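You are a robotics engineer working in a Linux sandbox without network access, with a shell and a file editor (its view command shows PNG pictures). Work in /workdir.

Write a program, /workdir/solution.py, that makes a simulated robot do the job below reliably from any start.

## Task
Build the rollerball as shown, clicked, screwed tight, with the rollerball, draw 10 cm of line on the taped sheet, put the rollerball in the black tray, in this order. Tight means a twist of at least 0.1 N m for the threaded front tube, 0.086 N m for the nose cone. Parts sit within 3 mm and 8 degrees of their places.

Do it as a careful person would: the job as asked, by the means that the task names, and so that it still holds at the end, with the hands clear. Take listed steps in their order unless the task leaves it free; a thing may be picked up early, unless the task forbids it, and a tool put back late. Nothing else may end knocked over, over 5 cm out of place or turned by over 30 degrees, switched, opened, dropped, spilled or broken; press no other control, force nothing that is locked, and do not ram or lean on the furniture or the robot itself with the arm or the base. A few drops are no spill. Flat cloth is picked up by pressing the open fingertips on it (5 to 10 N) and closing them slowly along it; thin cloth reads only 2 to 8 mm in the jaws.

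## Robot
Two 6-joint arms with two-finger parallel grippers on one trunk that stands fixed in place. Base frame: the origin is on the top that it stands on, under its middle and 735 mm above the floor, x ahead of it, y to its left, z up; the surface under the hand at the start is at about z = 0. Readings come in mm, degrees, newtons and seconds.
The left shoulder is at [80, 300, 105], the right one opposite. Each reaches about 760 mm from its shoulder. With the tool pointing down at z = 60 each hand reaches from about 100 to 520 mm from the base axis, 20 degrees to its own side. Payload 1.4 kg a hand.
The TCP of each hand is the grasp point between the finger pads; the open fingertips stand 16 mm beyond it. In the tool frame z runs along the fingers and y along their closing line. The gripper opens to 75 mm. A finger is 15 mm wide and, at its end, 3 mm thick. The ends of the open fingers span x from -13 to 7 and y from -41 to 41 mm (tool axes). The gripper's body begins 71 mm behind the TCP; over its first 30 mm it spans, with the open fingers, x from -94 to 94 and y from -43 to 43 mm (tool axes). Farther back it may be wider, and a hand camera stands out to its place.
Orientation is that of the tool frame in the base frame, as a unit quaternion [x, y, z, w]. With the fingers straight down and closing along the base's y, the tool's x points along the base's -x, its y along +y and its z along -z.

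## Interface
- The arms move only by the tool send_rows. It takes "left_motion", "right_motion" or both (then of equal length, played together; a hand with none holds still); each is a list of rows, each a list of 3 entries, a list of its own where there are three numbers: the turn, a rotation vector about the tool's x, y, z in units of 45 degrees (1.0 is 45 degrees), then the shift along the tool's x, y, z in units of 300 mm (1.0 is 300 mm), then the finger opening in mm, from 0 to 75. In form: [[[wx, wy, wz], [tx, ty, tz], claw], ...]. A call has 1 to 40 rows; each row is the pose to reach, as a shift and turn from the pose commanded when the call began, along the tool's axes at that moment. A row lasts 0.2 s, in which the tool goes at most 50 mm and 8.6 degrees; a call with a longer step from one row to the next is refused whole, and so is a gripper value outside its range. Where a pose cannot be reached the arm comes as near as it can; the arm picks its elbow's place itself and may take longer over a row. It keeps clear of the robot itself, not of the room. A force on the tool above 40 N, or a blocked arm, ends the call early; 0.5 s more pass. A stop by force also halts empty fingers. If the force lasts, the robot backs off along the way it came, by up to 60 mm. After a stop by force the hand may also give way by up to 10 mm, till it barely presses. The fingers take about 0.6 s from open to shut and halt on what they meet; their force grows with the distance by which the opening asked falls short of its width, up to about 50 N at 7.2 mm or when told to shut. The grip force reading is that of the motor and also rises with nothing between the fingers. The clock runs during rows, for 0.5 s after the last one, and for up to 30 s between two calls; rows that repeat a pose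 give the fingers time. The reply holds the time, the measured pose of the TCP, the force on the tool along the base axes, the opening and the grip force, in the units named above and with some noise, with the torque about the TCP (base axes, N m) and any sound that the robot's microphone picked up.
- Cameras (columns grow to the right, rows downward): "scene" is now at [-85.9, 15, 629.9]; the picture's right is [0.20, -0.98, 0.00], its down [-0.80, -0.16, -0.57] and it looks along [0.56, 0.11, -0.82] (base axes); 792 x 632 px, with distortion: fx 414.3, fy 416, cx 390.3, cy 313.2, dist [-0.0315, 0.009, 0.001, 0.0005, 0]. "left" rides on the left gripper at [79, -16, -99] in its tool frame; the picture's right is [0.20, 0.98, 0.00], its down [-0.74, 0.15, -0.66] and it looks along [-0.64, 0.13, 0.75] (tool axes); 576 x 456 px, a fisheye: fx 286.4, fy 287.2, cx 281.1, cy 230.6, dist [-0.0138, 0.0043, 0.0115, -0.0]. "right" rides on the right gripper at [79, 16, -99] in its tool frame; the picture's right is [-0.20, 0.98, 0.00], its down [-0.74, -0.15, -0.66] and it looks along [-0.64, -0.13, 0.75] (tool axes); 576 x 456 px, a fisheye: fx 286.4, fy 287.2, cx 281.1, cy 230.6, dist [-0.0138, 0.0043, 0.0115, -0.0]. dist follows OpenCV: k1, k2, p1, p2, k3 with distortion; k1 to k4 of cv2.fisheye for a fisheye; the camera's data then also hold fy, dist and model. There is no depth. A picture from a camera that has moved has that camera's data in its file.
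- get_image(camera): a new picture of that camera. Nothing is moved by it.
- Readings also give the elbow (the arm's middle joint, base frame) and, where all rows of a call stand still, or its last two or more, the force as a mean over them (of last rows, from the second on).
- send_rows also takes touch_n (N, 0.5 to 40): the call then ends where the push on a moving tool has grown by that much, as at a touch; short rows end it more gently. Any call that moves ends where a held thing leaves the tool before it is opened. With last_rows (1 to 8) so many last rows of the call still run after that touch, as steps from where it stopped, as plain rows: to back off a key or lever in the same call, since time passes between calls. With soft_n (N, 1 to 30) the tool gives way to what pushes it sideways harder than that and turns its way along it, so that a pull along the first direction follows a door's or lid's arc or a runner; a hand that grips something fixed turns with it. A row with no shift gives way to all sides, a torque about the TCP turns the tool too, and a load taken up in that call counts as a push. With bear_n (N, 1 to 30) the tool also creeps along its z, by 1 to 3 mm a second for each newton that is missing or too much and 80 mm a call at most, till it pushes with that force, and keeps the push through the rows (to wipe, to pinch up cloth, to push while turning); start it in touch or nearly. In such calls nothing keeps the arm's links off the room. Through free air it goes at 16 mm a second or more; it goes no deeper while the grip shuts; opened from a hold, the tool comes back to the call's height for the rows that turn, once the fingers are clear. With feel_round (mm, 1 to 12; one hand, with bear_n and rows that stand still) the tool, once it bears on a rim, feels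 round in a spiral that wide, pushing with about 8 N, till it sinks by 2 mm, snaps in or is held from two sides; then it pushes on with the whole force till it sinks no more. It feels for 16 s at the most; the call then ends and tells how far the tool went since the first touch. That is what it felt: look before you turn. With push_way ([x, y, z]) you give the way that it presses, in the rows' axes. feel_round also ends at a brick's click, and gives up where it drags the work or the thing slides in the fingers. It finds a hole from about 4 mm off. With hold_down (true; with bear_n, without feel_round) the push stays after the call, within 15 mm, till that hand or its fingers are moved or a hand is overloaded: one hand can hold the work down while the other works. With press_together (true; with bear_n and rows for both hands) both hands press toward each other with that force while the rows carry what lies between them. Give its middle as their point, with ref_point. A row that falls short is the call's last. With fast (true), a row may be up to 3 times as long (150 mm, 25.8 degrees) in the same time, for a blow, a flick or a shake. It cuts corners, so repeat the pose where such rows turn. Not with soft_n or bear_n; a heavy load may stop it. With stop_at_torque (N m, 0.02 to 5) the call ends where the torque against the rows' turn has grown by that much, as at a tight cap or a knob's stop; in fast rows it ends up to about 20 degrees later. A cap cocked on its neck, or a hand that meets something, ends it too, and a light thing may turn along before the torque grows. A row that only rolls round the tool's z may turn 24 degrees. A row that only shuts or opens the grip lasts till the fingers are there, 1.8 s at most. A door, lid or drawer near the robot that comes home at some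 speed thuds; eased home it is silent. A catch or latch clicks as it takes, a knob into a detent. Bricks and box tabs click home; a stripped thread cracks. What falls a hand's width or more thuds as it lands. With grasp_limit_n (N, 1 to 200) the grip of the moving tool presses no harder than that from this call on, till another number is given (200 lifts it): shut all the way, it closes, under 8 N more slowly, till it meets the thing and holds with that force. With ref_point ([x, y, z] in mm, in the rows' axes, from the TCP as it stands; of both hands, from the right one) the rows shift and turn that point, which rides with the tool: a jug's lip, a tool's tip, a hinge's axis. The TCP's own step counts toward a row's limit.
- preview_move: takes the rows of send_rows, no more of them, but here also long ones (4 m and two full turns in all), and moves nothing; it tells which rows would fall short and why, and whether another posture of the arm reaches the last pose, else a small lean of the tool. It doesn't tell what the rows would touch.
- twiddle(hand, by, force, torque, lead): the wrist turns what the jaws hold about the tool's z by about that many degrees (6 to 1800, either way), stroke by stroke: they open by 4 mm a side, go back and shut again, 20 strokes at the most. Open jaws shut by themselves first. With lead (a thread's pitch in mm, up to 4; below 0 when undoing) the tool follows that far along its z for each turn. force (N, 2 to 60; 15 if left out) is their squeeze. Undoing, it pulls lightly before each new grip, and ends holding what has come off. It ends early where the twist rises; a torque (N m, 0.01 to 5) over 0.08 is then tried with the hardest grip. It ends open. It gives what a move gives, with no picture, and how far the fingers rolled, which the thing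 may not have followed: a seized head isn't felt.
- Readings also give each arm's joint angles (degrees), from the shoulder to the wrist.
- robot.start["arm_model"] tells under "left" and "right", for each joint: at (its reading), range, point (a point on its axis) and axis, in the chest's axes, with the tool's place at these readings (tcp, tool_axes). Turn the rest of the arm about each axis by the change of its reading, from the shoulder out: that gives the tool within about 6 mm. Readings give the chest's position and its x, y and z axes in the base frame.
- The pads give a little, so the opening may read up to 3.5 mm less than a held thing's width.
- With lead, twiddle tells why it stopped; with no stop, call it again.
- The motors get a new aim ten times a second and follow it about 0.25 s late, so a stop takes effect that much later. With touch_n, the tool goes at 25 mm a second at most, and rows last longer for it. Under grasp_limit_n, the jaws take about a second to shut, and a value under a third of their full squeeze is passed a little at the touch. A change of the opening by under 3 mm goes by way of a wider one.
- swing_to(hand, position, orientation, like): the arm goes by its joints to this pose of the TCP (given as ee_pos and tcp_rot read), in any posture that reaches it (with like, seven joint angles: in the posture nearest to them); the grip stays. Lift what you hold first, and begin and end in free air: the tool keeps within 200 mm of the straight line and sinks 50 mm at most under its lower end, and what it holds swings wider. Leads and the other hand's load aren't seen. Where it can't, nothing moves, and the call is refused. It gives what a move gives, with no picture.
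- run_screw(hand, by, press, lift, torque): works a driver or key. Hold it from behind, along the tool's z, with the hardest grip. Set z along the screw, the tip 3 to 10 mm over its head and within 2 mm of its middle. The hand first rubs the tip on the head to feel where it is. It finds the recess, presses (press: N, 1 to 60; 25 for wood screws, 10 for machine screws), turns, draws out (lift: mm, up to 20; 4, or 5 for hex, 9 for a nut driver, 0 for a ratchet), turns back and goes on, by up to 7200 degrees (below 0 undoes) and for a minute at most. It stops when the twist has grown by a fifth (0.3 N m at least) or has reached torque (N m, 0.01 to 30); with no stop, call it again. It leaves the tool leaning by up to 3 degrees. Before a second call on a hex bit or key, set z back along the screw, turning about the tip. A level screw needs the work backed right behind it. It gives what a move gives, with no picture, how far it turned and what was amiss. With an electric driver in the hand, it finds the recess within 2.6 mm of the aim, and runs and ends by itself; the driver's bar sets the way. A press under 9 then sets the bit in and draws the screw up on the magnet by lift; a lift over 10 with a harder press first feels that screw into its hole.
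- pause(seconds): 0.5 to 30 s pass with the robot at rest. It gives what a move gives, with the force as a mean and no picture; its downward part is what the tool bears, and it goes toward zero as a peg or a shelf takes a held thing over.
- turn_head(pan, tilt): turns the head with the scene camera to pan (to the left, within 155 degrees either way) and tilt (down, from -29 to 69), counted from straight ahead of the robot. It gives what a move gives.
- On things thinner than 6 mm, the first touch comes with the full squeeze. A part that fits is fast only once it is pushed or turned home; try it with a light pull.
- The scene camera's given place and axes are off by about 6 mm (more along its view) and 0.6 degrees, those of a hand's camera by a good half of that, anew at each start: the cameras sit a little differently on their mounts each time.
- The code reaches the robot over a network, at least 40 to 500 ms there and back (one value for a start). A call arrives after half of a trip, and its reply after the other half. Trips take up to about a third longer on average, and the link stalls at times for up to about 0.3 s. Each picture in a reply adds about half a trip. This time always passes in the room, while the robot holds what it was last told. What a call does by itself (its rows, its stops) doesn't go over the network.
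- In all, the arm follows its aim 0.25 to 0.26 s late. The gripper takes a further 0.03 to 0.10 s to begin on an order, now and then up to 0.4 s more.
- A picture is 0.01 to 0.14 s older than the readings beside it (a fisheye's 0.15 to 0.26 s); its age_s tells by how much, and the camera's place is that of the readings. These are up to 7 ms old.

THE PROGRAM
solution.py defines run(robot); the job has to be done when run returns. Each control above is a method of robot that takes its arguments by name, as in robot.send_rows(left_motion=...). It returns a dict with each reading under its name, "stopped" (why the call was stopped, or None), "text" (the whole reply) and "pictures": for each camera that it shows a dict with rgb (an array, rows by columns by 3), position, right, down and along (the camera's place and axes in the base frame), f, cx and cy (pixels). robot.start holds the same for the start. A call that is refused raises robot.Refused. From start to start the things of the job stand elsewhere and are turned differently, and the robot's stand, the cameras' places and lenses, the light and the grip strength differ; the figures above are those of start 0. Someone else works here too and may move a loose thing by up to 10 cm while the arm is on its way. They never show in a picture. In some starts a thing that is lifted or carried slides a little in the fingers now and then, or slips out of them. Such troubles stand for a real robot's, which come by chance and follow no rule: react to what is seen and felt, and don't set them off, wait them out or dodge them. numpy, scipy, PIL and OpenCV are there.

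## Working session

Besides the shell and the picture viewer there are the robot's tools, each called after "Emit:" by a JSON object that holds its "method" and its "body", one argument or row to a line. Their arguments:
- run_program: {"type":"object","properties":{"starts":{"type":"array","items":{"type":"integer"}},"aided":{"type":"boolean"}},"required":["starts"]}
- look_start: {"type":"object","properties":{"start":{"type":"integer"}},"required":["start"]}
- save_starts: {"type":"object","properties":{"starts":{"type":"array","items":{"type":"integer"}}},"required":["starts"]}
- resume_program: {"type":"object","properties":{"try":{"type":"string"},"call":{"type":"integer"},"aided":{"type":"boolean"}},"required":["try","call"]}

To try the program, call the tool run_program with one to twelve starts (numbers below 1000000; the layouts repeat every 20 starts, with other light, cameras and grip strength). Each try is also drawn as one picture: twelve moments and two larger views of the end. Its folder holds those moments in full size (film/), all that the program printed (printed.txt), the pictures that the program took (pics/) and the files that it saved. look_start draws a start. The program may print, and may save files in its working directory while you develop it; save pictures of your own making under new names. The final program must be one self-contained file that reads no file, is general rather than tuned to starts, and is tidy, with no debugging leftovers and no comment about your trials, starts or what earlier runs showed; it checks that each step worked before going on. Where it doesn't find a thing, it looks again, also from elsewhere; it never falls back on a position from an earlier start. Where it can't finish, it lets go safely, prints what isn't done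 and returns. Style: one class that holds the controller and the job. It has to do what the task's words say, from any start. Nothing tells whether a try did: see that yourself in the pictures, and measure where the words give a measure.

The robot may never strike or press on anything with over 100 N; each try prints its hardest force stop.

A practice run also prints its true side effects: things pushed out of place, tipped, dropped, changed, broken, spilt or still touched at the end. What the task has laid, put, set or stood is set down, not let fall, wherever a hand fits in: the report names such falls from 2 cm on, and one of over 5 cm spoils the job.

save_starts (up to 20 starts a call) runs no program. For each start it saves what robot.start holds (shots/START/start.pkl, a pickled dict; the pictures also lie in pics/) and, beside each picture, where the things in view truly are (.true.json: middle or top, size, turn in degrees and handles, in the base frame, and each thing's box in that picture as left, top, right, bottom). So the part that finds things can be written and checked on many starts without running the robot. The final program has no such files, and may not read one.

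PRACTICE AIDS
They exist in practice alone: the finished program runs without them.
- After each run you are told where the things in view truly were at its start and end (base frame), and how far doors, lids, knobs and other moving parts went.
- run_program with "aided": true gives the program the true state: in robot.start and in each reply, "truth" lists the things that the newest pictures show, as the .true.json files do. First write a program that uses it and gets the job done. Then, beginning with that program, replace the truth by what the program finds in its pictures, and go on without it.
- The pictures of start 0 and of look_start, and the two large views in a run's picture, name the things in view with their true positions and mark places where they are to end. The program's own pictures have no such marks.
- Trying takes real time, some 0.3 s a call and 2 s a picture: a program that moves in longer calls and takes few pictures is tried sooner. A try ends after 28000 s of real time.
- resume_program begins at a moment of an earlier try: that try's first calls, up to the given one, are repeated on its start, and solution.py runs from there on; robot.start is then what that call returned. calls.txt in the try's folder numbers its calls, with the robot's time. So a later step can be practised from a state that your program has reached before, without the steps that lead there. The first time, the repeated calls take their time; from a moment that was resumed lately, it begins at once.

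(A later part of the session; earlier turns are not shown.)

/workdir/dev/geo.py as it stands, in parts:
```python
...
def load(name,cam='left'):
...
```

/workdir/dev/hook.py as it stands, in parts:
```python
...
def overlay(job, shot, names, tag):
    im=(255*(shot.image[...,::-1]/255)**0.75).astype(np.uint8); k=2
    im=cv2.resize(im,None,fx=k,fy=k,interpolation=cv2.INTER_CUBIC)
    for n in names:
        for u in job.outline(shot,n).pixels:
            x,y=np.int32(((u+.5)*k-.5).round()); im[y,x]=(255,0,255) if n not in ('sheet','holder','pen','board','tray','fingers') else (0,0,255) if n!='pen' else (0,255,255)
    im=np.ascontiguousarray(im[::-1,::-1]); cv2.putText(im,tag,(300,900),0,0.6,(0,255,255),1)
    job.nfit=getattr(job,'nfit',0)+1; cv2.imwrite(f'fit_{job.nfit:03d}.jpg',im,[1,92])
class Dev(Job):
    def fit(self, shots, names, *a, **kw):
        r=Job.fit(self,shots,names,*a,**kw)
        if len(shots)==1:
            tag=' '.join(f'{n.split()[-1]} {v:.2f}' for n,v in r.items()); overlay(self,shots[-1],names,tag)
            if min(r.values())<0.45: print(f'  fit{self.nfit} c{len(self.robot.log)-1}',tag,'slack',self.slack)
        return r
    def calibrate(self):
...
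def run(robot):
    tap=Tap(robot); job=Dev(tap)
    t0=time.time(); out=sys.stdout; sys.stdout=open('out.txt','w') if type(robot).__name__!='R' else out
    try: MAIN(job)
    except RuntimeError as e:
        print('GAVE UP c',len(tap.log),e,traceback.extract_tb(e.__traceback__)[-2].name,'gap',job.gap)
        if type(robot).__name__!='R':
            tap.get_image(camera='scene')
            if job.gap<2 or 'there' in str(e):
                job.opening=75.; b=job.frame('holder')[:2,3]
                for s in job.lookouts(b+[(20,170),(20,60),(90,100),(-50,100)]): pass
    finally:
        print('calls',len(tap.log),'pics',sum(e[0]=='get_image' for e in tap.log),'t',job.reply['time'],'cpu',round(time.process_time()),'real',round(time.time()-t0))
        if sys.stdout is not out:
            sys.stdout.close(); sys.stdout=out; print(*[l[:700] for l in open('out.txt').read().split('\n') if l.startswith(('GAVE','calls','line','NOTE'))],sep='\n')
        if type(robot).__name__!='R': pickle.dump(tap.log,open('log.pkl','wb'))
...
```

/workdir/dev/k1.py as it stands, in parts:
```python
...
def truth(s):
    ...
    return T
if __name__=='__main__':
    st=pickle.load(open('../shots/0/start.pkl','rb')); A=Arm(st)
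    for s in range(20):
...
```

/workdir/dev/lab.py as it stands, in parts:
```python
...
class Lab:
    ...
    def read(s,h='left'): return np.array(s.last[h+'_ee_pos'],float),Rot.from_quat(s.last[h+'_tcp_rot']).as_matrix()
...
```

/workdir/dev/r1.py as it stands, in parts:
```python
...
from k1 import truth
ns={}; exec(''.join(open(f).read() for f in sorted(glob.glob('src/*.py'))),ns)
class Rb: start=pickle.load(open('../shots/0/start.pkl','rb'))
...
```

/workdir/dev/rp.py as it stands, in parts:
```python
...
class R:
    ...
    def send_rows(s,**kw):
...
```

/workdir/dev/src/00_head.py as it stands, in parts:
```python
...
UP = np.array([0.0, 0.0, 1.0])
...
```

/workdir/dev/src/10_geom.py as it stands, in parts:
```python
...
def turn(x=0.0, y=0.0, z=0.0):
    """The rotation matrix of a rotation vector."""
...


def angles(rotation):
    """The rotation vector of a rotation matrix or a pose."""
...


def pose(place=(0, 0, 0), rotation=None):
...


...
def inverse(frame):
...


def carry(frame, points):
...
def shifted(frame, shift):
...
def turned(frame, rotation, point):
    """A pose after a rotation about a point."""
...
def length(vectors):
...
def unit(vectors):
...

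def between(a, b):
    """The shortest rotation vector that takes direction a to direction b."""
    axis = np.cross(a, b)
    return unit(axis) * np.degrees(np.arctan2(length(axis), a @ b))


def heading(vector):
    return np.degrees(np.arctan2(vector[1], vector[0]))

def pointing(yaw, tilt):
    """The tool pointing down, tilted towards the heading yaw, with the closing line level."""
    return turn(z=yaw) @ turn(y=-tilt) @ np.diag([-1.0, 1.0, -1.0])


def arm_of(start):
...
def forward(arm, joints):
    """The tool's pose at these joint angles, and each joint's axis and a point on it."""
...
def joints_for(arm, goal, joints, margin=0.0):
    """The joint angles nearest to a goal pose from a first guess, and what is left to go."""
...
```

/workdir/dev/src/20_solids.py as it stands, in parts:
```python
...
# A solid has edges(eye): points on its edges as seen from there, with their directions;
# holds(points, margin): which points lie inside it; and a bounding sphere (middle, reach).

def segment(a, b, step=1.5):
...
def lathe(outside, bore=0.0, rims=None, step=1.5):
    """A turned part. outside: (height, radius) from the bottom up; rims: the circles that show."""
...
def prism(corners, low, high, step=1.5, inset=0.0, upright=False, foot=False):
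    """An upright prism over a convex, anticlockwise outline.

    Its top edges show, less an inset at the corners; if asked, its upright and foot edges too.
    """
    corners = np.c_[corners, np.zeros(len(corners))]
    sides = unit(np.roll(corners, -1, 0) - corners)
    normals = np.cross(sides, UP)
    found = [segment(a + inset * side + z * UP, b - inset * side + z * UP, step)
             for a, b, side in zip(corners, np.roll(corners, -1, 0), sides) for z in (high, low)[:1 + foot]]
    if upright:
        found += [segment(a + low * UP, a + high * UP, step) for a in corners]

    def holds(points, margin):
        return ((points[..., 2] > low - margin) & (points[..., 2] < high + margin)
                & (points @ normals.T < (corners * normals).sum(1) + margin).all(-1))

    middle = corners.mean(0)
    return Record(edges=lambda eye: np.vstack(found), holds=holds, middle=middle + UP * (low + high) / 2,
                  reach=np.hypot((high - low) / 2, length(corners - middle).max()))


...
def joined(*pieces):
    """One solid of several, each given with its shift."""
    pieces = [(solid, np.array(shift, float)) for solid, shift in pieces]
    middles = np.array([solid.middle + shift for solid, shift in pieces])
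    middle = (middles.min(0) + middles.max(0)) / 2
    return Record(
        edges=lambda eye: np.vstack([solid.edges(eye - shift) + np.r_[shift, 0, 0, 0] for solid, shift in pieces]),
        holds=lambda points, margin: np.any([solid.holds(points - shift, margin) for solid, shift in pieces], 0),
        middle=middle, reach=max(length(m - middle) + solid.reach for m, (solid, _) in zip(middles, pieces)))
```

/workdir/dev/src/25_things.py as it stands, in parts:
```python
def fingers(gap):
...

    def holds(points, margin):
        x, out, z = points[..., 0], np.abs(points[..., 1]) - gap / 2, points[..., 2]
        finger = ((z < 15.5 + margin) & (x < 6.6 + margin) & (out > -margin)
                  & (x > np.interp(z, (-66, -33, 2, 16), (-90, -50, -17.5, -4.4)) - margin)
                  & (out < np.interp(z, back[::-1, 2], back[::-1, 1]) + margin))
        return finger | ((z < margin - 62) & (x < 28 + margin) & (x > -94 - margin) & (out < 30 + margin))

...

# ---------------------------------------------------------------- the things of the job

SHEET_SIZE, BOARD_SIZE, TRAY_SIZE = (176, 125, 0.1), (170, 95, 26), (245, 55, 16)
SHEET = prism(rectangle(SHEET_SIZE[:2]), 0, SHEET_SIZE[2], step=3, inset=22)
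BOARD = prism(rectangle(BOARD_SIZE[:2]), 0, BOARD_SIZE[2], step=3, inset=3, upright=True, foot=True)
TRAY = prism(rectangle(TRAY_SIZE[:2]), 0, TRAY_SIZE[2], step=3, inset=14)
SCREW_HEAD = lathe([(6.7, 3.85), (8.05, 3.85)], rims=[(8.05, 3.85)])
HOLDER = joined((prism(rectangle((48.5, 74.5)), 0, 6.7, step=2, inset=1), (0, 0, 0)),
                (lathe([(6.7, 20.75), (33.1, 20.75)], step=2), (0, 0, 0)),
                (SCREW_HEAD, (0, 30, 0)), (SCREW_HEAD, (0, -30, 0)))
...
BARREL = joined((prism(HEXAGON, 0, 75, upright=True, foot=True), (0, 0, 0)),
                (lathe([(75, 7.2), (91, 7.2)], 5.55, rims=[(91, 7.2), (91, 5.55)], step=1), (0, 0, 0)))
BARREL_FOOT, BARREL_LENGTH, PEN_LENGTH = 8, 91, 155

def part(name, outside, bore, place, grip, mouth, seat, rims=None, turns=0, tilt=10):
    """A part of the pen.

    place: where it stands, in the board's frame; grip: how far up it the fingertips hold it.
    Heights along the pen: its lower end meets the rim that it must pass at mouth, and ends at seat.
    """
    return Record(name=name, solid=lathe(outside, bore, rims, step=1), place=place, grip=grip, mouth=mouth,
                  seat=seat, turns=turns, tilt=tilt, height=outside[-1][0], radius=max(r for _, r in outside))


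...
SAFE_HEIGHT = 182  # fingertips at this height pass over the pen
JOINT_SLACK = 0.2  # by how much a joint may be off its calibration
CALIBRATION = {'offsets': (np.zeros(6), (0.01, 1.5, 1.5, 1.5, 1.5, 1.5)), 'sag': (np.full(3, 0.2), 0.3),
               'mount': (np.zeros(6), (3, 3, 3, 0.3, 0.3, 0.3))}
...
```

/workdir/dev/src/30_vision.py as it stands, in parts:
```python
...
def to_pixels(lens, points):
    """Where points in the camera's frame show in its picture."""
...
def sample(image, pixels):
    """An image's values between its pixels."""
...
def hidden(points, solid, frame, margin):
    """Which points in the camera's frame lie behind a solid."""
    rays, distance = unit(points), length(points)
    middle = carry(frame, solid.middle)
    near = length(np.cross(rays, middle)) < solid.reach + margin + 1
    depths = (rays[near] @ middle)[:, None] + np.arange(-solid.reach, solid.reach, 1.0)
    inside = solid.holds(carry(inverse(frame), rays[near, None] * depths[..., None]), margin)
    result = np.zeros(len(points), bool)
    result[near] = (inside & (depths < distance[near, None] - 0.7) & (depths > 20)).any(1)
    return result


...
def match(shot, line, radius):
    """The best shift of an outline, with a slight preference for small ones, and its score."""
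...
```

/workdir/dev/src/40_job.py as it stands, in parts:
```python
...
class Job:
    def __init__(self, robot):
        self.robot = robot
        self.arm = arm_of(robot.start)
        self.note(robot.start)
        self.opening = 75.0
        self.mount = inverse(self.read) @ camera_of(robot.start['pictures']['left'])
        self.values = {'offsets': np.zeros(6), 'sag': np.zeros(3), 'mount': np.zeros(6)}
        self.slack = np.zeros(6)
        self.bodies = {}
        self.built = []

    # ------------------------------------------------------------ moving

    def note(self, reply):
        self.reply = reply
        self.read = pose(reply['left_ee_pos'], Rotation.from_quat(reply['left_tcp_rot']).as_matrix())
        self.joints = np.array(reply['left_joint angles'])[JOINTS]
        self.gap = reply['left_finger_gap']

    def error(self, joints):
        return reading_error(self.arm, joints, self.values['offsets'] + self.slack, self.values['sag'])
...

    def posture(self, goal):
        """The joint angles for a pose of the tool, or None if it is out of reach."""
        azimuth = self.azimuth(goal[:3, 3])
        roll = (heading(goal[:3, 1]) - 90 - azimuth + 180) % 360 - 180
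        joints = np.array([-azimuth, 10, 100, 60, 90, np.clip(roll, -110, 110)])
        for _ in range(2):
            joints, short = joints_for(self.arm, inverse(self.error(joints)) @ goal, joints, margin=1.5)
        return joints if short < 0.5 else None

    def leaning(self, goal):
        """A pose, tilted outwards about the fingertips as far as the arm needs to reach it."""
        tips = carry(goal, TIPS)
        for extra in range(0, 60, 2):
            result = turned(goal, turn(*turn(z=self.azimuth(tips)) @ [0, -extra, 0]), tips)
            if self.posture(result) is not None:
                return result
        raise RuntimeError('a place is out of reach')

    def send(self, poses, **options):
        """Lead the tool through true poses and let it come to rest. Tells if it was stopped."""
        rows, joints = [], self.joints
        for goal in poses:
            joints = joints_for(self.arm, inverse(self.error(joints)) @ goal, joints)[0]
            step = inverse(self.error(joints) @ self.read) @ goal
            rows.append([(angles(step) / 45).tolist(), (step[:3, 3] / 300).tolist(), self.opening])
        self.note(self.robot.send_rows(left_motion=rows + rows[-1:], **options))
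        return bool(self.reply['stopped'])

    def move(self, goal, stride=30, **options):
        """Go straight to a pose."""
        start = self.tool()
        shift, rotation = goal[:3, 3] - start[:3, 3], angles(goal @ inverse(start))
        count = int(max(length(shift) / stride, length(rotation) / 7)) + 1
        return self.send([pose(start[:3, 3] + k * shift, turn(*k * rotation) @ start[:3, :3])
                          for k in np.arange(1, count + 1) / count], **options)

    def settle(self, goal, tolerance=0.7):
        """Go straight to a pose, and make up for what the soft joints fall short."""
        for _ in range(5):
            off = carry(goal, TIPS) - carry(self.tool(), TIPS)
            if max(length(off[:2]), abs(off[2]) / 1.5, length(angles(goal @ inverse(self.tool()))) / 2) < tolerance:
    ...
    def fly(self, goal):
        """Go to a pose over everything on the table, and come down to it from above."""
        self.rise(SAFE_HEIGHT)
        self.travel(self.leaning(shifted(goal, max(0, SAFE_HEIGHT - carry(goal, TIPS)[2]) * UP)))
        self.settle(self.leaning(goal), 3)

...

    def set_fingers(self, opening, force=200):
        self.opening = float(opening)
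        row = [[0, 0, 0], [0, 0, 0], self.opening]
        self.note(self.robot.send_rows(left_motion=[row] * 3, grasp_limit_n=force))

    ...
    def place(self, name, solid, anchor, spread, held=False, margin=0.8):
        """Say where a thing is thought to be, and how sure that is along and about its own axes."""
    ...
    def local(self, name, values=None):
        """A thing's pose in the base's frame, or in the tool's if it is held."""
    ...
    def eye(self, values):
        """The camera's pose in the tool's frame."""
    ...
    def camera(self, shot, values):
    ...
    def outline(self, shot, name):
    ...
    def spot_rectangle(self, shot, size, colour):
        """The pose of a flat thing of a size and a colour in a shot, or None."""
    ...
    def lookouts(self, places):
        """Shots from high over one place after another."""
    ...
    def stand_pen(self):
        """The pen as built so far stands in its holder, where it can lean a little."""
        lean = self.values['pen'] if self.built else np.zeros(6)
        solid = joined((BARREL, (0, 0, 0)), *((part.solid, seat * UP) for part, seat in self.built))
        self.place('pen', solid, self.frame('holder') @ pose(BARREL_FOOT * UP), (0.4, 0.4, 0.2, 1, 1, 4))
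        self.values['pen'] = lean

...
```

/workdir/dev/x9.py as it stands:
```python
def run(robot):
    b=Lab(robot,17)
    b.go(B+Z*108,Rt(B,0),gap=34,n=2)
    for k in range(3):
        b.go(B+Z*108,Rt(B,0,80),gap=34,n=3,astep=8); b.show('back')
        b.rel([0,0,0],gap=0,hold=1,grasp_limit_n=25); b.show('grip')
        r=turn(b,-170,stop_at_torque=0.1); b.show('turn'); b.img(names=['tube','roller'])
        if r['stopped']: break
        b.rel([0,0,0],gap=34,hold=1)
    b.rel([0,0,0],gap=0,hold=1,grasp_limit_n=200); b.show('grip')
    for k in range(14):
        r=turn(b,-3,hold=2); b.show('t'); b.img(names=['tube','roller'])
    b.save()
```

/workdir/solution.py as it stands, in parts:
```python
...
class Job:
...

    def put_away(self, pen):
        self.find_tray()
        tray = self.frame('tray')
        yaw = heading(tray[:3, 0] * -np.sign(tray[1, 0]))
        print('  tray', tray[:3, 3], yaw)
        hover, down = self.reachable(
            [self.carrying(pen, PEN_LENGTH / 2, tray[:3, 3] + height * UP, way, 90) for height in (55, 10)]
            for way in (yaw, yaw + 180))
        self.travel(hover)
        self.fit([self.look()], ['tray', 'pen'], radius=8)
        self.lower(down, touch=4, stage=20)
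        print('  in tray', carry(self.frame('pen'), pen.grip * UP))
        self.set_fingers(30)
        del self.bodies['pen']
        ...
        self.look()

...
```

View /workdir/v/a.png

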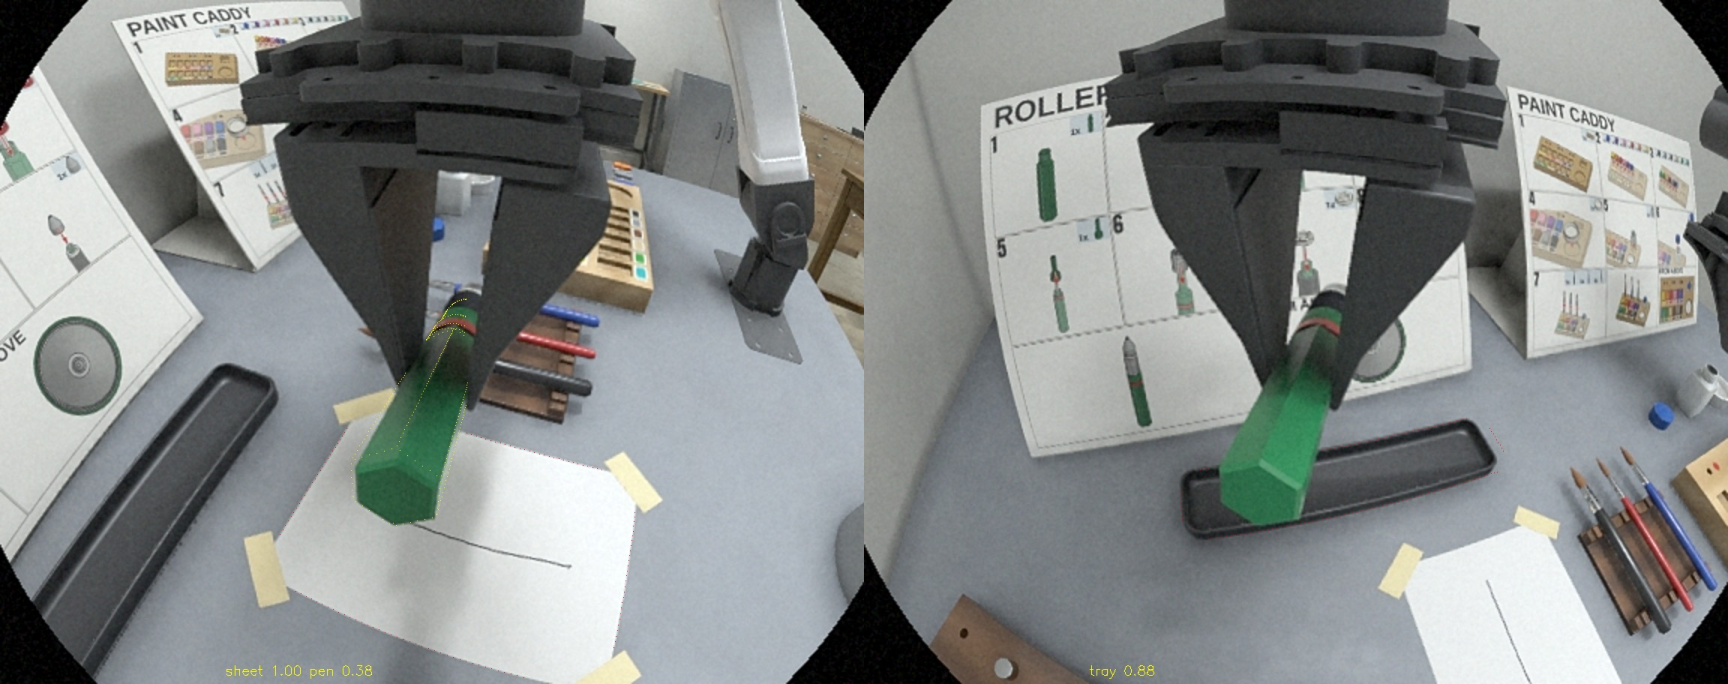

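```bash
cd /workdir/dev; python3 - <<'E'
import pickle,glob,numpy as np
L=pickle.load(open('/workdir/runs/027_start3/log.pkl','rb'))
for i,(n,kw,r) in enumerate(L):
    if 'heard' in r.get('text',''): print(i,[k for k in r if k not in('pictures','truth')],r.get('heard'),r['stopped'])
from k1 import truth
for s in (13,33,53,16,36,18,38):
    T=truth(s); print(s,[(k,T[k].get('centre'),T[k].get('tilt'),T[k].get('yaw')) for k in T if k in('nose cone','white ring')])
T=truth(0)
for k,v in T.items(): print(k,{a:b for a,b in v.items() if a not in('name','box')})
E
cat eng.py | head -60
```

```text
51 ['stopped', 'text', 'time', 'left_ee_pos', 'left_tcp_rot', 'left_contact_force', 'left_moment', 'left_finger_gap', 'left_gripper_force', 'left_joint angles', 'left_elbow', 'right_ee_pos', 'right_tcp_rot', 'right_contact_force', 'right_moment', 'right_finger_gap', 'right_gripper_force', 'right_joint angles', 'right_elbow', "left joints allow a turn about the tool's z of", 'chest position', 'chest axes', 'head pan, tilt', 'heard', 'stopped in row 2 (left hand)'] snap stopped in row 2 (left hand): the force on the tool changed by as much as was asked; the commanded pose now lies on the row's line, as far along as the tool got
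13 [('white ring', [324.0, 340.0, 29.0], 0, -78.0), ('nose cone', [270.0, 227.0, 7.0], 106, -47.0)]
33 [('white ring', [324.0, 340.0, 29.0], 0, -78.0), ('nose cone', [270.0, 227.0, 7.0], 106, -47.0)]
53 [('white ring', [324.0, 340.0, 29.0], 0, -78.0), ('nose cone', [270.0, 227.0, 7.0], 106, -47.0)]
16 [('white ring', [282.0, 274.0, 29.0], 0, -66.0), ('nose cone', [312.0, 228.0, 39.0], 0, 56.0)]
36 [('white ring', [282.0, 274.0, 29.0], 0, -66.0), ('nose cone', [312.0, 228.0, 39.0], 0, 56.0)]
18 [('white ring', [298.0, 400.0, 29.0], 0, -88.0), ('nose cone', [308.0, 366.0, 39.0], 0, -56.0)]
38 [('white ring', [298.0, 400.0, 29.0], 0, -88.0), ('nose cone', [308.0, 366.0, 39.0], 0, -56.0)]
brass balance weight {'centre': [238.0, 306.0, 36.0], 'size': [10.0, 10.0, 20.0], 'yaw': -120.0, 'tilt': 0, 'foot_top_z': [26.0, 46.0]}
red band {'centre': [304.0, 419.0, 29.0], 'size': [21.0, 21.0, 6.0], 'yaw': -120.0, 'tilt': 0, 'foot_top_z': [26.0, 32.0]}
black grip sleeve {'centre': [305.0, 317.0, 39.0], 'size': [20.0, 20.0, 26.0], 'yaw': -120.0, 'tilt': 0, 'foot_top_z': [26.0, 52.0]}
white ring {'centre': [282.0, 381.0, 29.0], 'size': [18.0, 18.0, 5.0], 'yaw': -120.0, 'tilt': 0, 'foot_top_z': [26.0, 31.0]}
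ink refill {'centre': [349.0, 393.0, 68.0], 'size': [6.0, 6.0, 125.0], 'yaw': -120.0, 'tilt': 0, 'foot_top_z': [5.0, 130.0]}
threaded front tube {'centre': [327.0, 355.0, 52.0], 'size': [21.0, 21.0, 51.0], 'yaw': -120.0, 'tilt': 0, 'foot_top_z': [26.0, 77.0]}
nose cone {'centre': [260.0, 344.0, 39.0], 'size': [18.0, 18.0, 25.0], 'yaw': -120.0, 'tilt': 0, 'foot_top_z': [26.0, 51.0]}
rollerball {'centre': [270.0, 160.0, 54.0], 'size': [18.0, 21.0, 91.0], 'yaw': -90.0, 'tilt': 0, 'foot_top_z': [8.0, 99.0]}
taped sheet {'centre': [290.0, 25.0, 0.0], 'corners': [[202.0, 87.0, 0.0], [202.0, -37.0, 0.0], [378.0, -37.0, 0.0], [378.0, 87.0, 0.0]], 'top_z': 0.0, 'own_corners': [[202.0, 87.0, 0.0], [202.0, -37.0, 0.0], [378.0, -37.0, 0.0], [378.0, 87.0, 0.0]], 'lies_open': 1.0}
tray {'top': [421.0, 91.0, 4.0], 'size': [239.0, 49.0], 'yaw': -92.0}
square water flask {'centre': [420.0, -330.0, 31.0], 'size': [34.0, 34.0, 62.0], 'yaw': -90.0, 'tilt': 0, 'foot_top_z': [0.0, 62.0]}
flask cap {'centre': [420.0, -260.0, 8.0], 'size': [29.0, 29.0, 15.0], 'yaw': -90.0, 'tilt': 0, 'foot_top_z': [0.0, 15.0]}
pen parts board {'centre': [293.0, 349.0, 18.0], 'size': [170.0, 95.0, 36.0], 'yaw': -120.0, 'tilt': 0, 'foot_top_z': [0.0, 36.0]}
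mixing dish {'centre': [420.0, -410.0, 9.0], 'size': [56.0, 56.0, 18.0], 'yaw': -90.0, 'tilt': 0, 'foot_top_z': [0.0, 18.0]}
paint caddy {'centre': [275.0, -340.0, 14.0], 'size': [270.0, 150.0, 28.0], 'yaw': -90.0, 'tilt': 0, 'foot_top_z': [0.0, 28.0]}
leaflet {'centre': [585.0, 228.0, 133.0], 'size': [420.0, 193.0, 265.0], 'yaw': -91.0, 'tilt': 0, 'foot_top_z': [0.0, 265.0]}
import glob,pickle,json,sys,os
for f in sorted(glob.glob('/workdir/dev/src/[0-3]*.py')): exec(compile(open(f).read(),f,'exec'))
np.set_printoptions(precision=2,suppress=True,linewidth=200)
def mkshot(pic,st):
    read=pose(st['left_ee_pos'],Rotation.from_quat(st['left_tcp_rot']).as_matrix())
    return Record(lens=pic,image=pic['rgb'].astype(np.float32),maps=None,read=read,joints=np.array(st['left_joint angles'])[JOINTS],gap=st['left_finger_gap'],mount=inverse(read)@camera_of(pic))
def oldshots(run):
    L=pickle.load(open(glob.glob(f'/workdir/runs/{run}*')[0]+'/log.pkl','rb'))
    return [mkshot(e['rep']['pictures']['left'],e['state']) for e in L if e['what']=='img' and e['cam']=='left'],L[0]['rep']
def startshot(n):
    st=pickle.load(open(f'/workdir/shots/{n}/start.pkl','rb')); return mkshot(st['pictures']['left'],st)
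def draw(shot,sets,c=None,w=None,k=3,gam=0.7):
    im=(255*(shot.image[...,::-1]/255)**gam).astype(np.uint8); H,W=im.shape[:2]
    if c is None: x,y,w,h=0,0,W,H
    else:
        w,h=(2*w,2*w) if np.isscalar(w) else w; x,y=np.clip(np.int32(c)-[w//2,h//2],0,[W-w,H-h])
    im=cv2.resize(im[y:y+h,x:x+w],None,fx=k,fy=k,interpolation=cv2.INTER_CUBIC)
    for P,col in sets:
        for u in P: cv2.circle(im,np.int32(((u-[x,y]+.5)*k-.5).round()),1 if k>2 else 0,col,-1)
    return np.ascontiguousarray(im[::-1,::-1])
def sheet(ims,n=None,path='/workdir/v/a.png'):
    n=n or max(1,1800//ims[0].shape[1]); ims=list(ims)
    while len(ims)%n and len(ims)>n: ims.append(ims[0]*0)
    cv2.imwrite(path,np.vstack([np.hstack(ims[i:i+n]) for i in range(0,len(ims),n)]))
def plot(x,y,c=None,w=250,h=190,title=''):
    im=np.full((h,w,3),255,np.uint8); x=np.array(x,float); y=np.array(y,float)
    for i in range(len(x)): cv2.circle(im,(int(10+(w-20)*(x[i]-x.min())/(np.ptp(x)+1e-9)),int(h-15-(h-35)*(y[i]-y.min())/(np.ptp(y)+1e-9))),2,(0,0,220) if c is not None and c[i]>0 else (200,60,0),-1)
    cv2.putText(im,f'{title} y {y.min():.2f}..{y.max():.2f}',(3,12),0,.4,0); cv2.putText(im,f'x {x.min():.0f}..{x.max():.0f}',(3,h-3),0,.4,0); im[0]=im[:,0]=0
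    return im
```

```bash
cd /workdir/dev; cp -r src src_v1; python3 - <<'E'
import re
def sub(f,a,b,n=1):
    s=open(f).read(); assert a in s,(f,a); open(f,'w').write(s.replace(a,b) if n==0 else s.replace(a,b,n))
f='src/20_solids.py'
sub(f,"# holds(points, margin): which points lie inside it; and a bounding sphere (middle, reach).",
      "# distance(points): about how far points lie outside it; and a bounding sphere (middle, reach).")
sub(f,'''    def holds(points, margin):
        z, radius = points[..., 2], np.hypot(points[..., 0], points[..., 1])
        return ((z > heights[0] - margin) & (z < heights[-1] + margin)
                & (radius < np.interp(z, heights, radii) + margin) & (radius > (bore - margin if bore else -1)))

    return Record(edges=edges, holds=holds,''','''    def distance(points):
        z, radius = points[..., 2], np.hypot(points[..., 0], points[..., 1])
        return np.maximum.reduce([heights[0] - z, z - heights[-1],
                                  radius - np.interp(z, heights, radii), (bore or -1) - radius])

    return Record(edges=edges, distance=distance,''')
sub(f,'''    def holds(points, margin):
        return ((points[..., 2] > low - margin) & (points[..., 2] < high + margin)
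                & (points @ normals.T < (corners * normals).sum(1) + margin).all(-1))
''','''    def distance(points):
        return np.maximum.reduce([low - points[..., 2], points[..., 2] - high,
                                  (points @ normals.T - (corners * normals).sum(1)).max(-1)])
''')
sub(f,"np.vstack(found), holds=holds, middle","np.vstack(found), distance=distance, middle")
sub(f,"holds=lambda points, margin: np.any([solid.holds(points - shift, margin) for solid, shift in pieces], 0),",
      "distance=lambda points: np.min([solid.distance(points - shift) for solid, shift in pieces], 0),")
s=open(f).read().rstrip('\n')+'''


def finger_width(z):
    """Where a finger's front edge is, along the tool's x, and how thick the finger is there."""
    return np.interp(z, (-66, -33, 2, 16), (-90, -50, -17.5, -4.4)), np.interp(z, (-55.7, -11.5, 15), (25.9, 7.35, 2.8))


def fingers(gap):
    """The fingers at an opening, and the gripper's body, in the tool's frame."""
    back = np.array([(6.5, 2.8, 15.0), (6.75, 7.35, -11.5), (6.6, 25.9, -55.7)])
    front = np.array([(-4.4, 0.0, 16.0), (-17.5, 0.2, 2.3), (-50.0, 2.5, -33.2)])

    def edges(eye):
        found = []
        for side in (-1, 1):
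            for line in (back, front) if side * eye[1] < gap / 2 - 6 else (back,):
                line = (line + [0, gap / 2, 0]) * [1, side, 1]
                found += [segment(a + (b - a) / 8, b - (b - a) / 8, 2) for a, b in zip(line, line[1:])]
            found.append(segment((7, side * (gap / 2 + 0.6), 14.7), (7, side * (gap / 2 + 1.2), 14.7), 0.19))
        return np.vstack(found)

    def distance(points):
        x, out, z = points[..., 0], np.abs(points[..., 1]) - gap / 2, points[..., 2]
        edge, thickness = finger_width(z)
        return np.minimum(np.maximum.reduce([z - 15.5, x - 6.6, edge - x, -out, out - thickness]),
                          np.maximum.reduce([z + 62, x - 28, -94 - x, out - 30]))

    return Record(edges=edges, distance=distance, middle=np.array([-20, 0, -40.0]), reach=100.0)


def hand_balls(gap):
    """Balls (x, y, z, radius) that cover the fingers, the gripper and its camera with room to spare."""
    balls = [(x, y, -86, 20) for x in (-79, -50, -20, 5) for y in (-28, 0, 28)]
    balls += [(79, -16, -99, 23), (45, -8, -95, 18), (-43, 0, -135, 40)]
    for z in (15, 10, 4, -4, -14, -25, -36, -47, -58):
        edge, thickness = finger_width(z)
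        balls += [(x, side * (gap / 2 + out), z, min(1 + (15 - z) / 5, 5)) for side in (-1, 1)
                  for x in np.linspace(edge, 6.5, int(3 - edge / 8)) for out in (0, thickness)]
    return np.array(balls)


'''
open(f,'w').write(s)
f='src/25_things.py'; s=open(f).read(); s=s[s.index('# ---------------------------------------------------------------- the things'):]
s=s[:s.index('def part(')]+'''def part(name, outside, bore, place, grip, mouth, seat, peg=0, rims=None, turns=0, tilt=10, stop=None, rest=90):
    """A part of the pen.

    place: where it stands, in the board's frame, on a peg of that radius; rest: its tilt when it lies.
    grip: how far up it the fingertips hold it; tilt: the hand's tilt to it that reaches over the pen.
    Heights along the pen: its lower end meets the rim that it must pass at mouth, is let go at stop
    and ends at seat. The threads have a lead of 1 mm.
    """
    return Record(name=name, solid=lathe(outside, bore, rims, step=1), outside=np.array(outside, float),
                  height=outside[-1][0], radius=max(r for _, r in outside), place=place, peg=peg, rest=rest,
                  grip=grip, tilt=tilt, mouth=mouth, stop=stop or seat + turns, seat=seat, turns=turns)


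PARTS = [
    part('ink refill', [(0, 2.3), (9, 2.3), (9.01, 3), (100, 3), (104, 1.2), (124, 1.2), (125, 0.4)], 0,
         (-66, 26, 5), grip=76, mouth=91, seat=30, rims=[(0, 2.3), (9.01, 3)], tilt=15),
    part('brass weight', [(0, 4.8), (20, 4.8)], 3.2, (66, -26, 26), grip=15, mouth=155, seat=70, peg=2.7,
         tilt=13, stop=82),
    part('red band', [(0, 10.3), (6, 10.3)], 7.5, (-66, -26, 26), grip=3.5, mouth=91, seat=75, peg=6.8),
    part('threaded front tube', [(0, 10.3), (12, 10.3), (13.5, 5.1), (51, 5.1)], 3.4, (-22, 26, 26),
         grip=5.5, mouth=155, seat=81, peg=6.5, turns=4, tilt=12, rest=97),
    part('black grip sleeve', [(0, 9.6), (26, 9.6)], 5.5, (22, 26, 26), grip=12, mouth=132, seat=94, peg=4.8, tilt=12),
    part('white ring', [(0, 8.8), (5, 8.8)], 5.5, (-22, -26, 26), grip=3.3, mouth=132, seat=120, peg=4.8),
    part('nose cone', [(0, 8.8), (8, 8.8), (25, 2.7)], 1.3, (22, -26, 26), grip=4.5, mouth=155, seat=124.5, peg=4.5,
         rims=[(0, 8.8), (25, 2.7), (25, 1.3)], turns=4.5, tilt=12, rest=106),
]
REFILL = PARTS[0]
PEGS = joined(*((lathe([(0, part.peg), (10, part.peg)]), part.place) for part in PARTS if part.peg))
PEN = Record(name='rollerball', solid=joined((BARREL, (0, 0, 0)), *((part.solid, part.seat * UP) for part in PARTS)),
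             outside=np.array([(0, 9.7), (PEN_LENGTH, 9.7)]), height=PEN_LENGTH, radius=10.4, grip=54, rest=90)

WALL = 340  # how far the side wall is from the holder, along the holder's plate
TIPS = np.array([0.5, 0, 14])  # where the fingertips hold a standing part, in the tool's frame
PADS = np.array([0, 0, 8.0])  # where the pads hold the pen or a lying part
WRIST = np.array([-43, 0, -166.0])  # where the wrist's axes meet
STROKE = 122  # the length that is drawn
TIGHT = 0.21  # the twist, as read with the wrist's friction in it, that is safely tight for both threads
JOINT_SLACK = 0.2  # by how much a joint may be off its calibration
'''+s[s.index('CALIBRATION = '):]
s=s.replace("TRAY_SIZE[2], step=3, inset=14)","TRAY_SIZE[2], step=3, inset=14, foot=True)")
open(f,'w').write(s)
sub('src/30_vision.py',"inside = solid.holds(carry(inverse(frame), rays[near, None] * depths[..., None]), margin)","inside = solid.distance(carry(inverse(frame), rays[near, None] * depths[..., None])) < margin")
sub('src/10_geom.py','''def pointing(''','''def wrapped(angle):
    return (angle + 180) % 360 - 180


def stands(frame):
    return frame[2, 2] > 0.7


def bearing(frame):
    """The heading of a lying thing's axis, or of a standing thing's x."""
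    return heading(frame[:3, 0] if stands(frame) else frame[:3, 2])


def glide(start, goal, stride, swing):
    """The poses that lead straight to a goal in steps no longer than a stride and a swing."""
    shift, rotation = goal[:3, 3] - start[:3, 3], angles(goal @ inverse(start))
    count = int(max(length(shift) / stride, length(rotation) / swing)) + 1
    return [pose(start[:3, 3] + k * shift, turn(*k * rotation) @ start[:3, :3]) for k in np.arange(1, count + 1) / count]


def pointing(''')
sub('src/10_geom.py','''def between(a, b):
    """The shortest rotation vector that takes direction a to direction b."""
    axis = np.cross(a, b)
    return unit(axis) * np.degrees(np.arctan2(length(axis), a @ b))


''','')

f='src/40_job.py'; s=open(f).read()
a=s.index('    def posture('); b=s.index('    def set_fingers(')
s=s[:a]+'''    def posture(self, goal):
        """The joint angles for a pose of the tool, or None if it is out of reach."""
        azimuth = self.azimuth(goal[:3, 3])
        roll = wrapped(heading(goal[:3, 1]) - 90 - azimuth)
        joints = np.array([-azimuth, 10, 100, 60, 90, np.clip(roll, -110, 110)])
        for _ in range(2):
            joints, short = joints_for(self.arm, inverse(self.error(joints)) @ goal, joints, margin=1.5)
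        return joints if short < 0.5 else None

    def leaning(self, goal, pivot=TIPS):
        """A pose, tilted outwards about a point of the tool as far as the arm needs to reach it."""
        point = carry(goal, pivot)
        for extra in range(0, 60, 2):
            result = turned(goal, turn(*turn(z=self.azimuth(point)) @ [0, -extra, 0]), point)
            if self.posture(result) is not None:
                return result
        raise RuntimeError('a place is out of reach')

    def room(self, goal, spared):
        """How much room the arm has at a pose: to the table, the wall, its own foot and all things not spared."""
        joints = self.posture(goal)
        if joints is None:
            return -np.inf
        balls = hand_balls(self.opening)
        points = np.vstack([carry(goal, balls[:, :3]), forward(self.arm, joints)[2][4]])
        holder = self.frame('holder')
        gaps = [points[:, 2] - self.table, WALL - (points - holder[:3, 3]) @ holder[:3, 1] * np.sign(holder[1, 1])]
        gaps += [body.solid.distance(carry(inverse(self.local(name)), points))
                 for name, body in self.bodies.items() if not body.held and name not in spared]
        return min((np.min(gaps, 0) - np.r_[balls[:, 3], 65]).min(),
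                   length(carry(goal, WRIST)[:2] - self.arm.points[0, :2]) - 118)

    def choose(self, options, plan, spared=()):
        """The first option whose poses, plan(option), leave the arm room; or else the least tight."""
        best, most = None, -6
        for option in options:
            room = np.inf
            for goal in plan(option):
                room = min(room, self.room(goal, spared)) if room > most else room
            if room > 0:
                return option
            if room > most:
                best, most = option, room
        if best is None:
            raise RuntimeError('the arm has no room for a step')
        return best

    def command(self, rows, **options):
        try:
            self.note(self.robot.send_rows(left_motion=rows, **options))
        except self.robot.Refused as refusal:
            raise RuntimeError(f'a move was refused ({refusal})') from refusal

    def send(self, poses, **options):
        """Lead the tool through true poses and let it come to rest. Tells if an option stopped it."""
        steps, joints = [np.eye(4)], self.joints
        for goal in poses:
            joints = joints_for(self.arm, inverse(self.error(joints)) @ goal, joints)[0]
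            steps += glide(steps[-1], inverse(self.error(joints) @ self.read) @ goal, 48, 8.4)
        self.command([[(angles(step) / 45).tolist(), (step[:3, 3] / 300).tolist(), self.opening]
                      for step in steps[1:] + steps[-1:]], **options)
        if self.reply['stopped'] and not options:
            raise RuntimeError(f"a move was {self.reply['stopped']}")
        return bool(self.reply['stopped'])

    def move(self, goal, stride=30, **options):
        """Go straight to a pose."""
        return self.send(glide(self.tool(), goal, stride, 7), **options)

    def settle(self, goal, tolerance=0.7):
        """Go straight to a pose, and make up for what the soft joints fall short."""
        for _ in range(5):
            off = carry(goal, TIPS) - carry(self.tool(), TIPS)
            if max(length(off[:2]), abs(off[2]) / 1.5, length(angles(goal @ inverse(self.tool()))) / 2) < tolerance:
                return
            self.move(goal)

    def travel(self, goal):
        """Go to a pose through free air, turning the joints evenly."""
        end = self.posture(goal)
        if end is None:
            raise RuntimeError('a place is out of reach')
        count = int(np.abs(end - self.joints).sum() / 4) + 2
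        path = [self.error(joints) @ forward(self.arm, joints)[0]
                for joints in np.linspace(self.joints, end, count)]
        poses, last = [], self.tool()
        for here, ahead in zip(path, path[1:]):
            if length(ahead[:3, 3] - last[:3, 3]) > 38 or length(angles(ahead @ inverse(last))) > 7.5:
                poses.append(last := here)
        poses.append(goal)
        for first in range(0, len(poses), 22):
            self.send(poses[first:first + 22])

    def lifted(self, goal):
        """A pose, raised until the whole hand passes over everything on the table."""
        balls = hand_balls(self.gap)
        lowest = (carry(goal, balls[:, :3])[:, 2] - balls[:, 3]).min()
        return self.leaning(shifted(goal, max(0, self.headroom - lowest) * UP))

    def rise(self):
        goal = self.lifted(self.tool())
        if goal[2, 3] > self.tool()[2, 3] + 6:
            self.move(goal)

    def fly(self, goal):
        """Go to a pose over everything on the table, and come down to it from above."""
        self.rise()
        self.travel(self.lifted(goal))
        self.settle(self.leaning(goal), 3)

    def lower(self, goal, pivot=TIPS, touch=6, stage=12):
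        """Feel down to a pose in stages, until it is reached or something is in the way."""
        lowest, stalls = np.inf, 0
        height = (carry(self.tool(), pivot) - carry(goal, pivot))[2]
        while stalls < 2 and height > 0.7:
            stopped = self.move(self.leaning(shifted(goal, max(0, height - stage) * UP), pivot), touch_n=touch)
            height = (carry(self.tool(), pivot) - carry(goal, pivot))[2]
            stalls = stalls + (1 if stopped else 0.5) if height > lowest - 0.5 else int(stopped)
            lowest = min(lowest, height)

'''+s[b:]
open(f,'w').write(s)
sub(f,'''        row = [[0, 0, 0], [0, 0, 0], self.opening]
        self.note(self.robot.send_rows(left_motion=[row] * 3, grasp_limit_n=force))''','''        self.command([[[0, 0, 0], [0, 0, 0], self.opening]] * 3, grasp_limit_n=force)''')
sub(f,'''        self.built = []
''','''        self.built = []
        self.headroom = 178
        self.clicked = False
''')
sub(f,'''        self.arm = arm_of(robot.start)
        self.note(robot.start)
''','''        self.arm = arm_of(robot.start)
        self.sounds = ''
        self.note(robot.start)
''')
sub(f,"        self.clicked = False\n","")
sub(f,'''        self.gap = reply['left_finger_gap']
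''','''        self.gap = reply['left_finger_gap']
        self.sounds += reply.get('heard') or ''
''')
sub(f,'''            self.rise(SAFE_HEIGHT)
            self.travel(self.leaning(pose((x, y, SAFE_HEIGHT + 14), pointing(min(self.azimuth((x, y)), 20), 8))))''','''            self.rise()
            self.travel(self.leaning(pose((x, y, 196), pointing(min(self.azimuth((x, y)), 20), 8))))''')
s=open(f).read().replace("self.values['pen']","self.values[PEN.name]").replace("self.place('pen',","self.place(PEN.name,").replace("part.solid, seat * UP) for part, seat in self.built","part.solid, part.seat * UP) for part in self.built"); open(f,'w').write(s)
E
cat > src/42_parts.py <<'E'

    # ------------------------------------------------------------ finding the loose things

    def set_board(self, frame):
        """Say where the board is. What is on it goes along."""
        riders = [name for name, body in self.bodies.items()
                  if not body.held and self.ground(self.frame(name)[:3, 3]) > self.table]
        change = frame @ inverse(self.bodies['board'].anchor)
        for name in riders:
            self.bodies[name].anchor = change @ self.bodies[name].anchor
        self.place('board', BOARD, frame, 0)

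    def ground(self, point):
        """The height of what a thing at this point rests on."""
        board = self.bodies['board'].anchor
        on_board = (np.abs(carry(inverse(board), point)[:2]) < np.array(BOARD_SIZE[:2]) / 2).all()
        return board[2, 3] + BOARD_SIZE[2] if on_board else self.table

    def set_out(self, board):
        """Take the parts that are still to be fitted to stand at their places on the board."""
        self.place('board', BOARD, board, 0)
        self.place('pegs', PEGS, board, 0, margin=0)
        for part in PARTS[len(self.built):]:
            self.expect(part, board @ pose(part.place))

    def expect(self, thing, frame):
        """Say where a thing is thought to stand or lie."""
        spread = (2, 2, 0.2, 0.5, 0.5, 0) if stands(frame) else (0.7, 8, 8, 6, 2, 20 * (thing is PEN))
        self.place(thing.name, thing.solid, frame, spread)

    def lying(self, thing, point, yaw):
        """The pose of a thing that lies with its grip over a point and its top towards yaw."""
        frame = pose(rotation=turn(z=yaw) @ turn(y=thing.rest)) @ pose(-thing.grip * UP)
        lowest = carry(frame, np.c_[thing.outside[:, 1], 0 * thing.outside[:, 0], thing.outside[:, 0]])[:, 2].min()
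        return shifted(frame, (point[0], point[1], self.ground(point) - lowest))

    def find_board(self):
        """Find the board, and by the parts on it which way round it lies."""
        around = np.array([(30, 170), (100, 170), (-40, 170), (60, 60), (-60, 60)])
        for shot in self.lookouts(self.frame('holder')[:2, 3] + around):
            frame = self.spot_rectangle(shot, BOARD_SIZE, lambda tone: np.clip(tone.warm, 0, 0.5))
            if frame is None:
                continue
            self.set_out(shifted(frame, self.table * UP))
            self.place('board', BOARD, self.frame('board'), (20, 20, 2, 0.4, 0.4, 6))
            if self.fit([shot], ['board'], radius=14)['board'] < 0.4:
                continue
            ways, scores = [self.frame('board') @ pose(rotation=turn(z=yaw)) for yaw in (0, 180)], []
            names = ['pegs'] + [part.name for part in PARTS[len(self.built):]]
            for way in ways:
                self.set_out(way)
                scores.append(sum(match(shot, self.outline(shot, name), 3)[1] for name in names))
            self.set_out(ways[np.argmax(scores)])
            return
        raise RuntimeError('the board with the parts was not found')

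    def sight(self, thing, radius):
        """Measure from close by where a thing is, from up to radius pixels off."""
        shot, frame = self.look(), self.frame(thing.name)
        if thing is PEN and stands(frame):
            shares = self.fit([shot], ['holder', PEN.name], radius=8)
        elif self.ground(frame[:3, 3]) > self.table:
            self.place('board', BOARD, self.frame('board'), (4, 4, 2, 0.4, 0.4, 1.5))
            if self.fit([shot], ['board'], radius=14)['board'] < 0.35:
                raise RuntimeError('the board is not where it was')
            self.set_board(self.frame('board'))
            self.expect(thing, self.frame(thing.name))
            shares = self.fit([shot], ['board', thing.name], radius=5 if stands(frame) else radius)
        else:
            self.expect(thing, frame)
            shares = self.fit([shot], [thing.name], radius=radius)
        if shares[thing.name] < 0.28:
            raise RuntimeError(f'the {thing.name} is not where it was expected')

    def search(self, thing):
        raise ValueError('search')

    # ------------------------------------------------------------ picking up and laying down

    def holds(self, thing):
        return self.opening == 0 and 1.4 * thing.radius - 1 < self.gap < 2 * thing.radius + 1.5

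    def pitch(self, thing):
        """By how much the tool is tilted to the thing it holds: 0 is from its top, 90 from its side."""
        axis = self.local(thing.name)[:3, 2]
        return np.degrees(np.arctan2(-axis[0], -axis[2]))

    def grasp(self, thing, way, frame=None):
        """The tool's pose that grips a thing at a yaw to its bearing and a tilt, just off the ground."""
        frame = self.frame(thing.name) if frame is None else frame
        from_above = stands(frame) and thing is not PEN
        point = carry(frame, (thing.grip if from_above else max(thing.grip, 7)) * UP)
        goal = pose(point, pointing(bearing(frame) + way[0], way[1])) @ pose(-TIPS if from_above else -PADS)
        lowest = carry(goal, [(6.5, 0, 15), (-4.4, 0, 16)])[:, 2].min()
        return shifted(goal, max(0, self.ground(point) + 1.3 - lowest) * UP)

    def lying_ways(self, thing):
        """The grips on a lying thing that serve: to draw with the pen, to hold a part upright."""
        return [(0, 30)] if thing is PEN else [(0, -35), (0, -30), (0, -24)]

    def ways(self, thing):
        """The ways to grip a thing where it is, the best first."""
        frame = self.frame(thing.name)
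        azimuth = self.azimuth(frame[:3, 3])
        if not stands(frame):
            return self.lying_ways(thing) + [(yaw, tilt) for tilt in (0, 15, -15, 30) for yaw in (0, 180)]
        if thing is PEN:
            return sorted(((yaw, 55) for yaw in range(0, 360, 60)),
                          key=lambda way: abs(wrapped(bearing(frame) + way[0] - azimuth - 25)))
        tilts = {0, 5, thing.tilt} | ({22, 30} if thing.grip > 10 else set())
        ways = sorted(((yaw, tilt) for yaw in range(-70, 71, 10) for tilt in tilts),
                      key=lambda way: abs(way[0]) + 4 * abs(way[1] - thing.tilt) * (1 + (way[1] < thing.tilt)))
        return [(min(azimuth, 0) + yaw - bearing(frame), tilt) for yaw, tilt in ways]

    def pick(self, thing):
        """Come down over a thing, measuring its place on the way, grip it and lift it."""
        standing = stands(self.frame(thing.name))

        def hover(way):
            if standing:
                return shifted(self.grasp(thing, way), (thing.height - thing.grip + 15) * UP)
            return shifted(self.grasp(thing, (way[0], 0)), 60 * UP)

        self.rise()
        self.opening = 2 * thing.radius + (16 if standing and thing is not PEN else 22)
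        way = self.choose(self.ways(thing), lambda way: (self.grasp(thing, way), self.leaning(hover(way))), [thing.name])
        self.fly(hover(way))
        self.sight(thing, 25)
        if not standing:
            self.travel(shifted(self.grasp(thing, way), 30 * UP))
        self.move(shifted(self.grasp(thing, way), 4 * UP))
        self.sight(thing, 6)
        self.settle(shifted(self.grasp(thing, way), 3 * UP))
        self.move(self.grasp(thing, way))
        self.set_fingers(0)
        if not self.holds(thing):
            raise RuntimeError(f'the fingers missed the {thing.name}')
        self.take(thing)
        self.move(shifted(self.tool(), (40 if thing is PEN else 25) * UP), stride=10)

    def take(self, thing):
        """The fingers have shut on a thing, which centres it between them."""
        held = inverse(self.tool()) @ self.frame(thing.name)
        pitch = np.degrees(np.arctan2(-held[0, 2], -held[2, 2]))
        grip = carry(held, thing.grip * UP) * [1, 0, 1]
        self.place(thing.name, thing.solid, pose(grip, turn(y=180 + pitch)) @ pose(-thing.grip * UP),
                   (1, 0.3, 0.7, 0.7, 2, 0), held=True)

    def watch(self, thing, others=()):
        """Measure how a held thing sits in the fingers, and where other things are."""
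        if not self.holds(thing):
            raise RuntimeError(f'the {thing.name} slipped from the fingers')
        return self.fit([self.look()], [*others, thing.name], radius=6)

    def carrying(self, thing, along, point, yaw, lean=0):
        """The tool's pose that brings a spot on a held thing's axis to a point, leaning towards yaw."""
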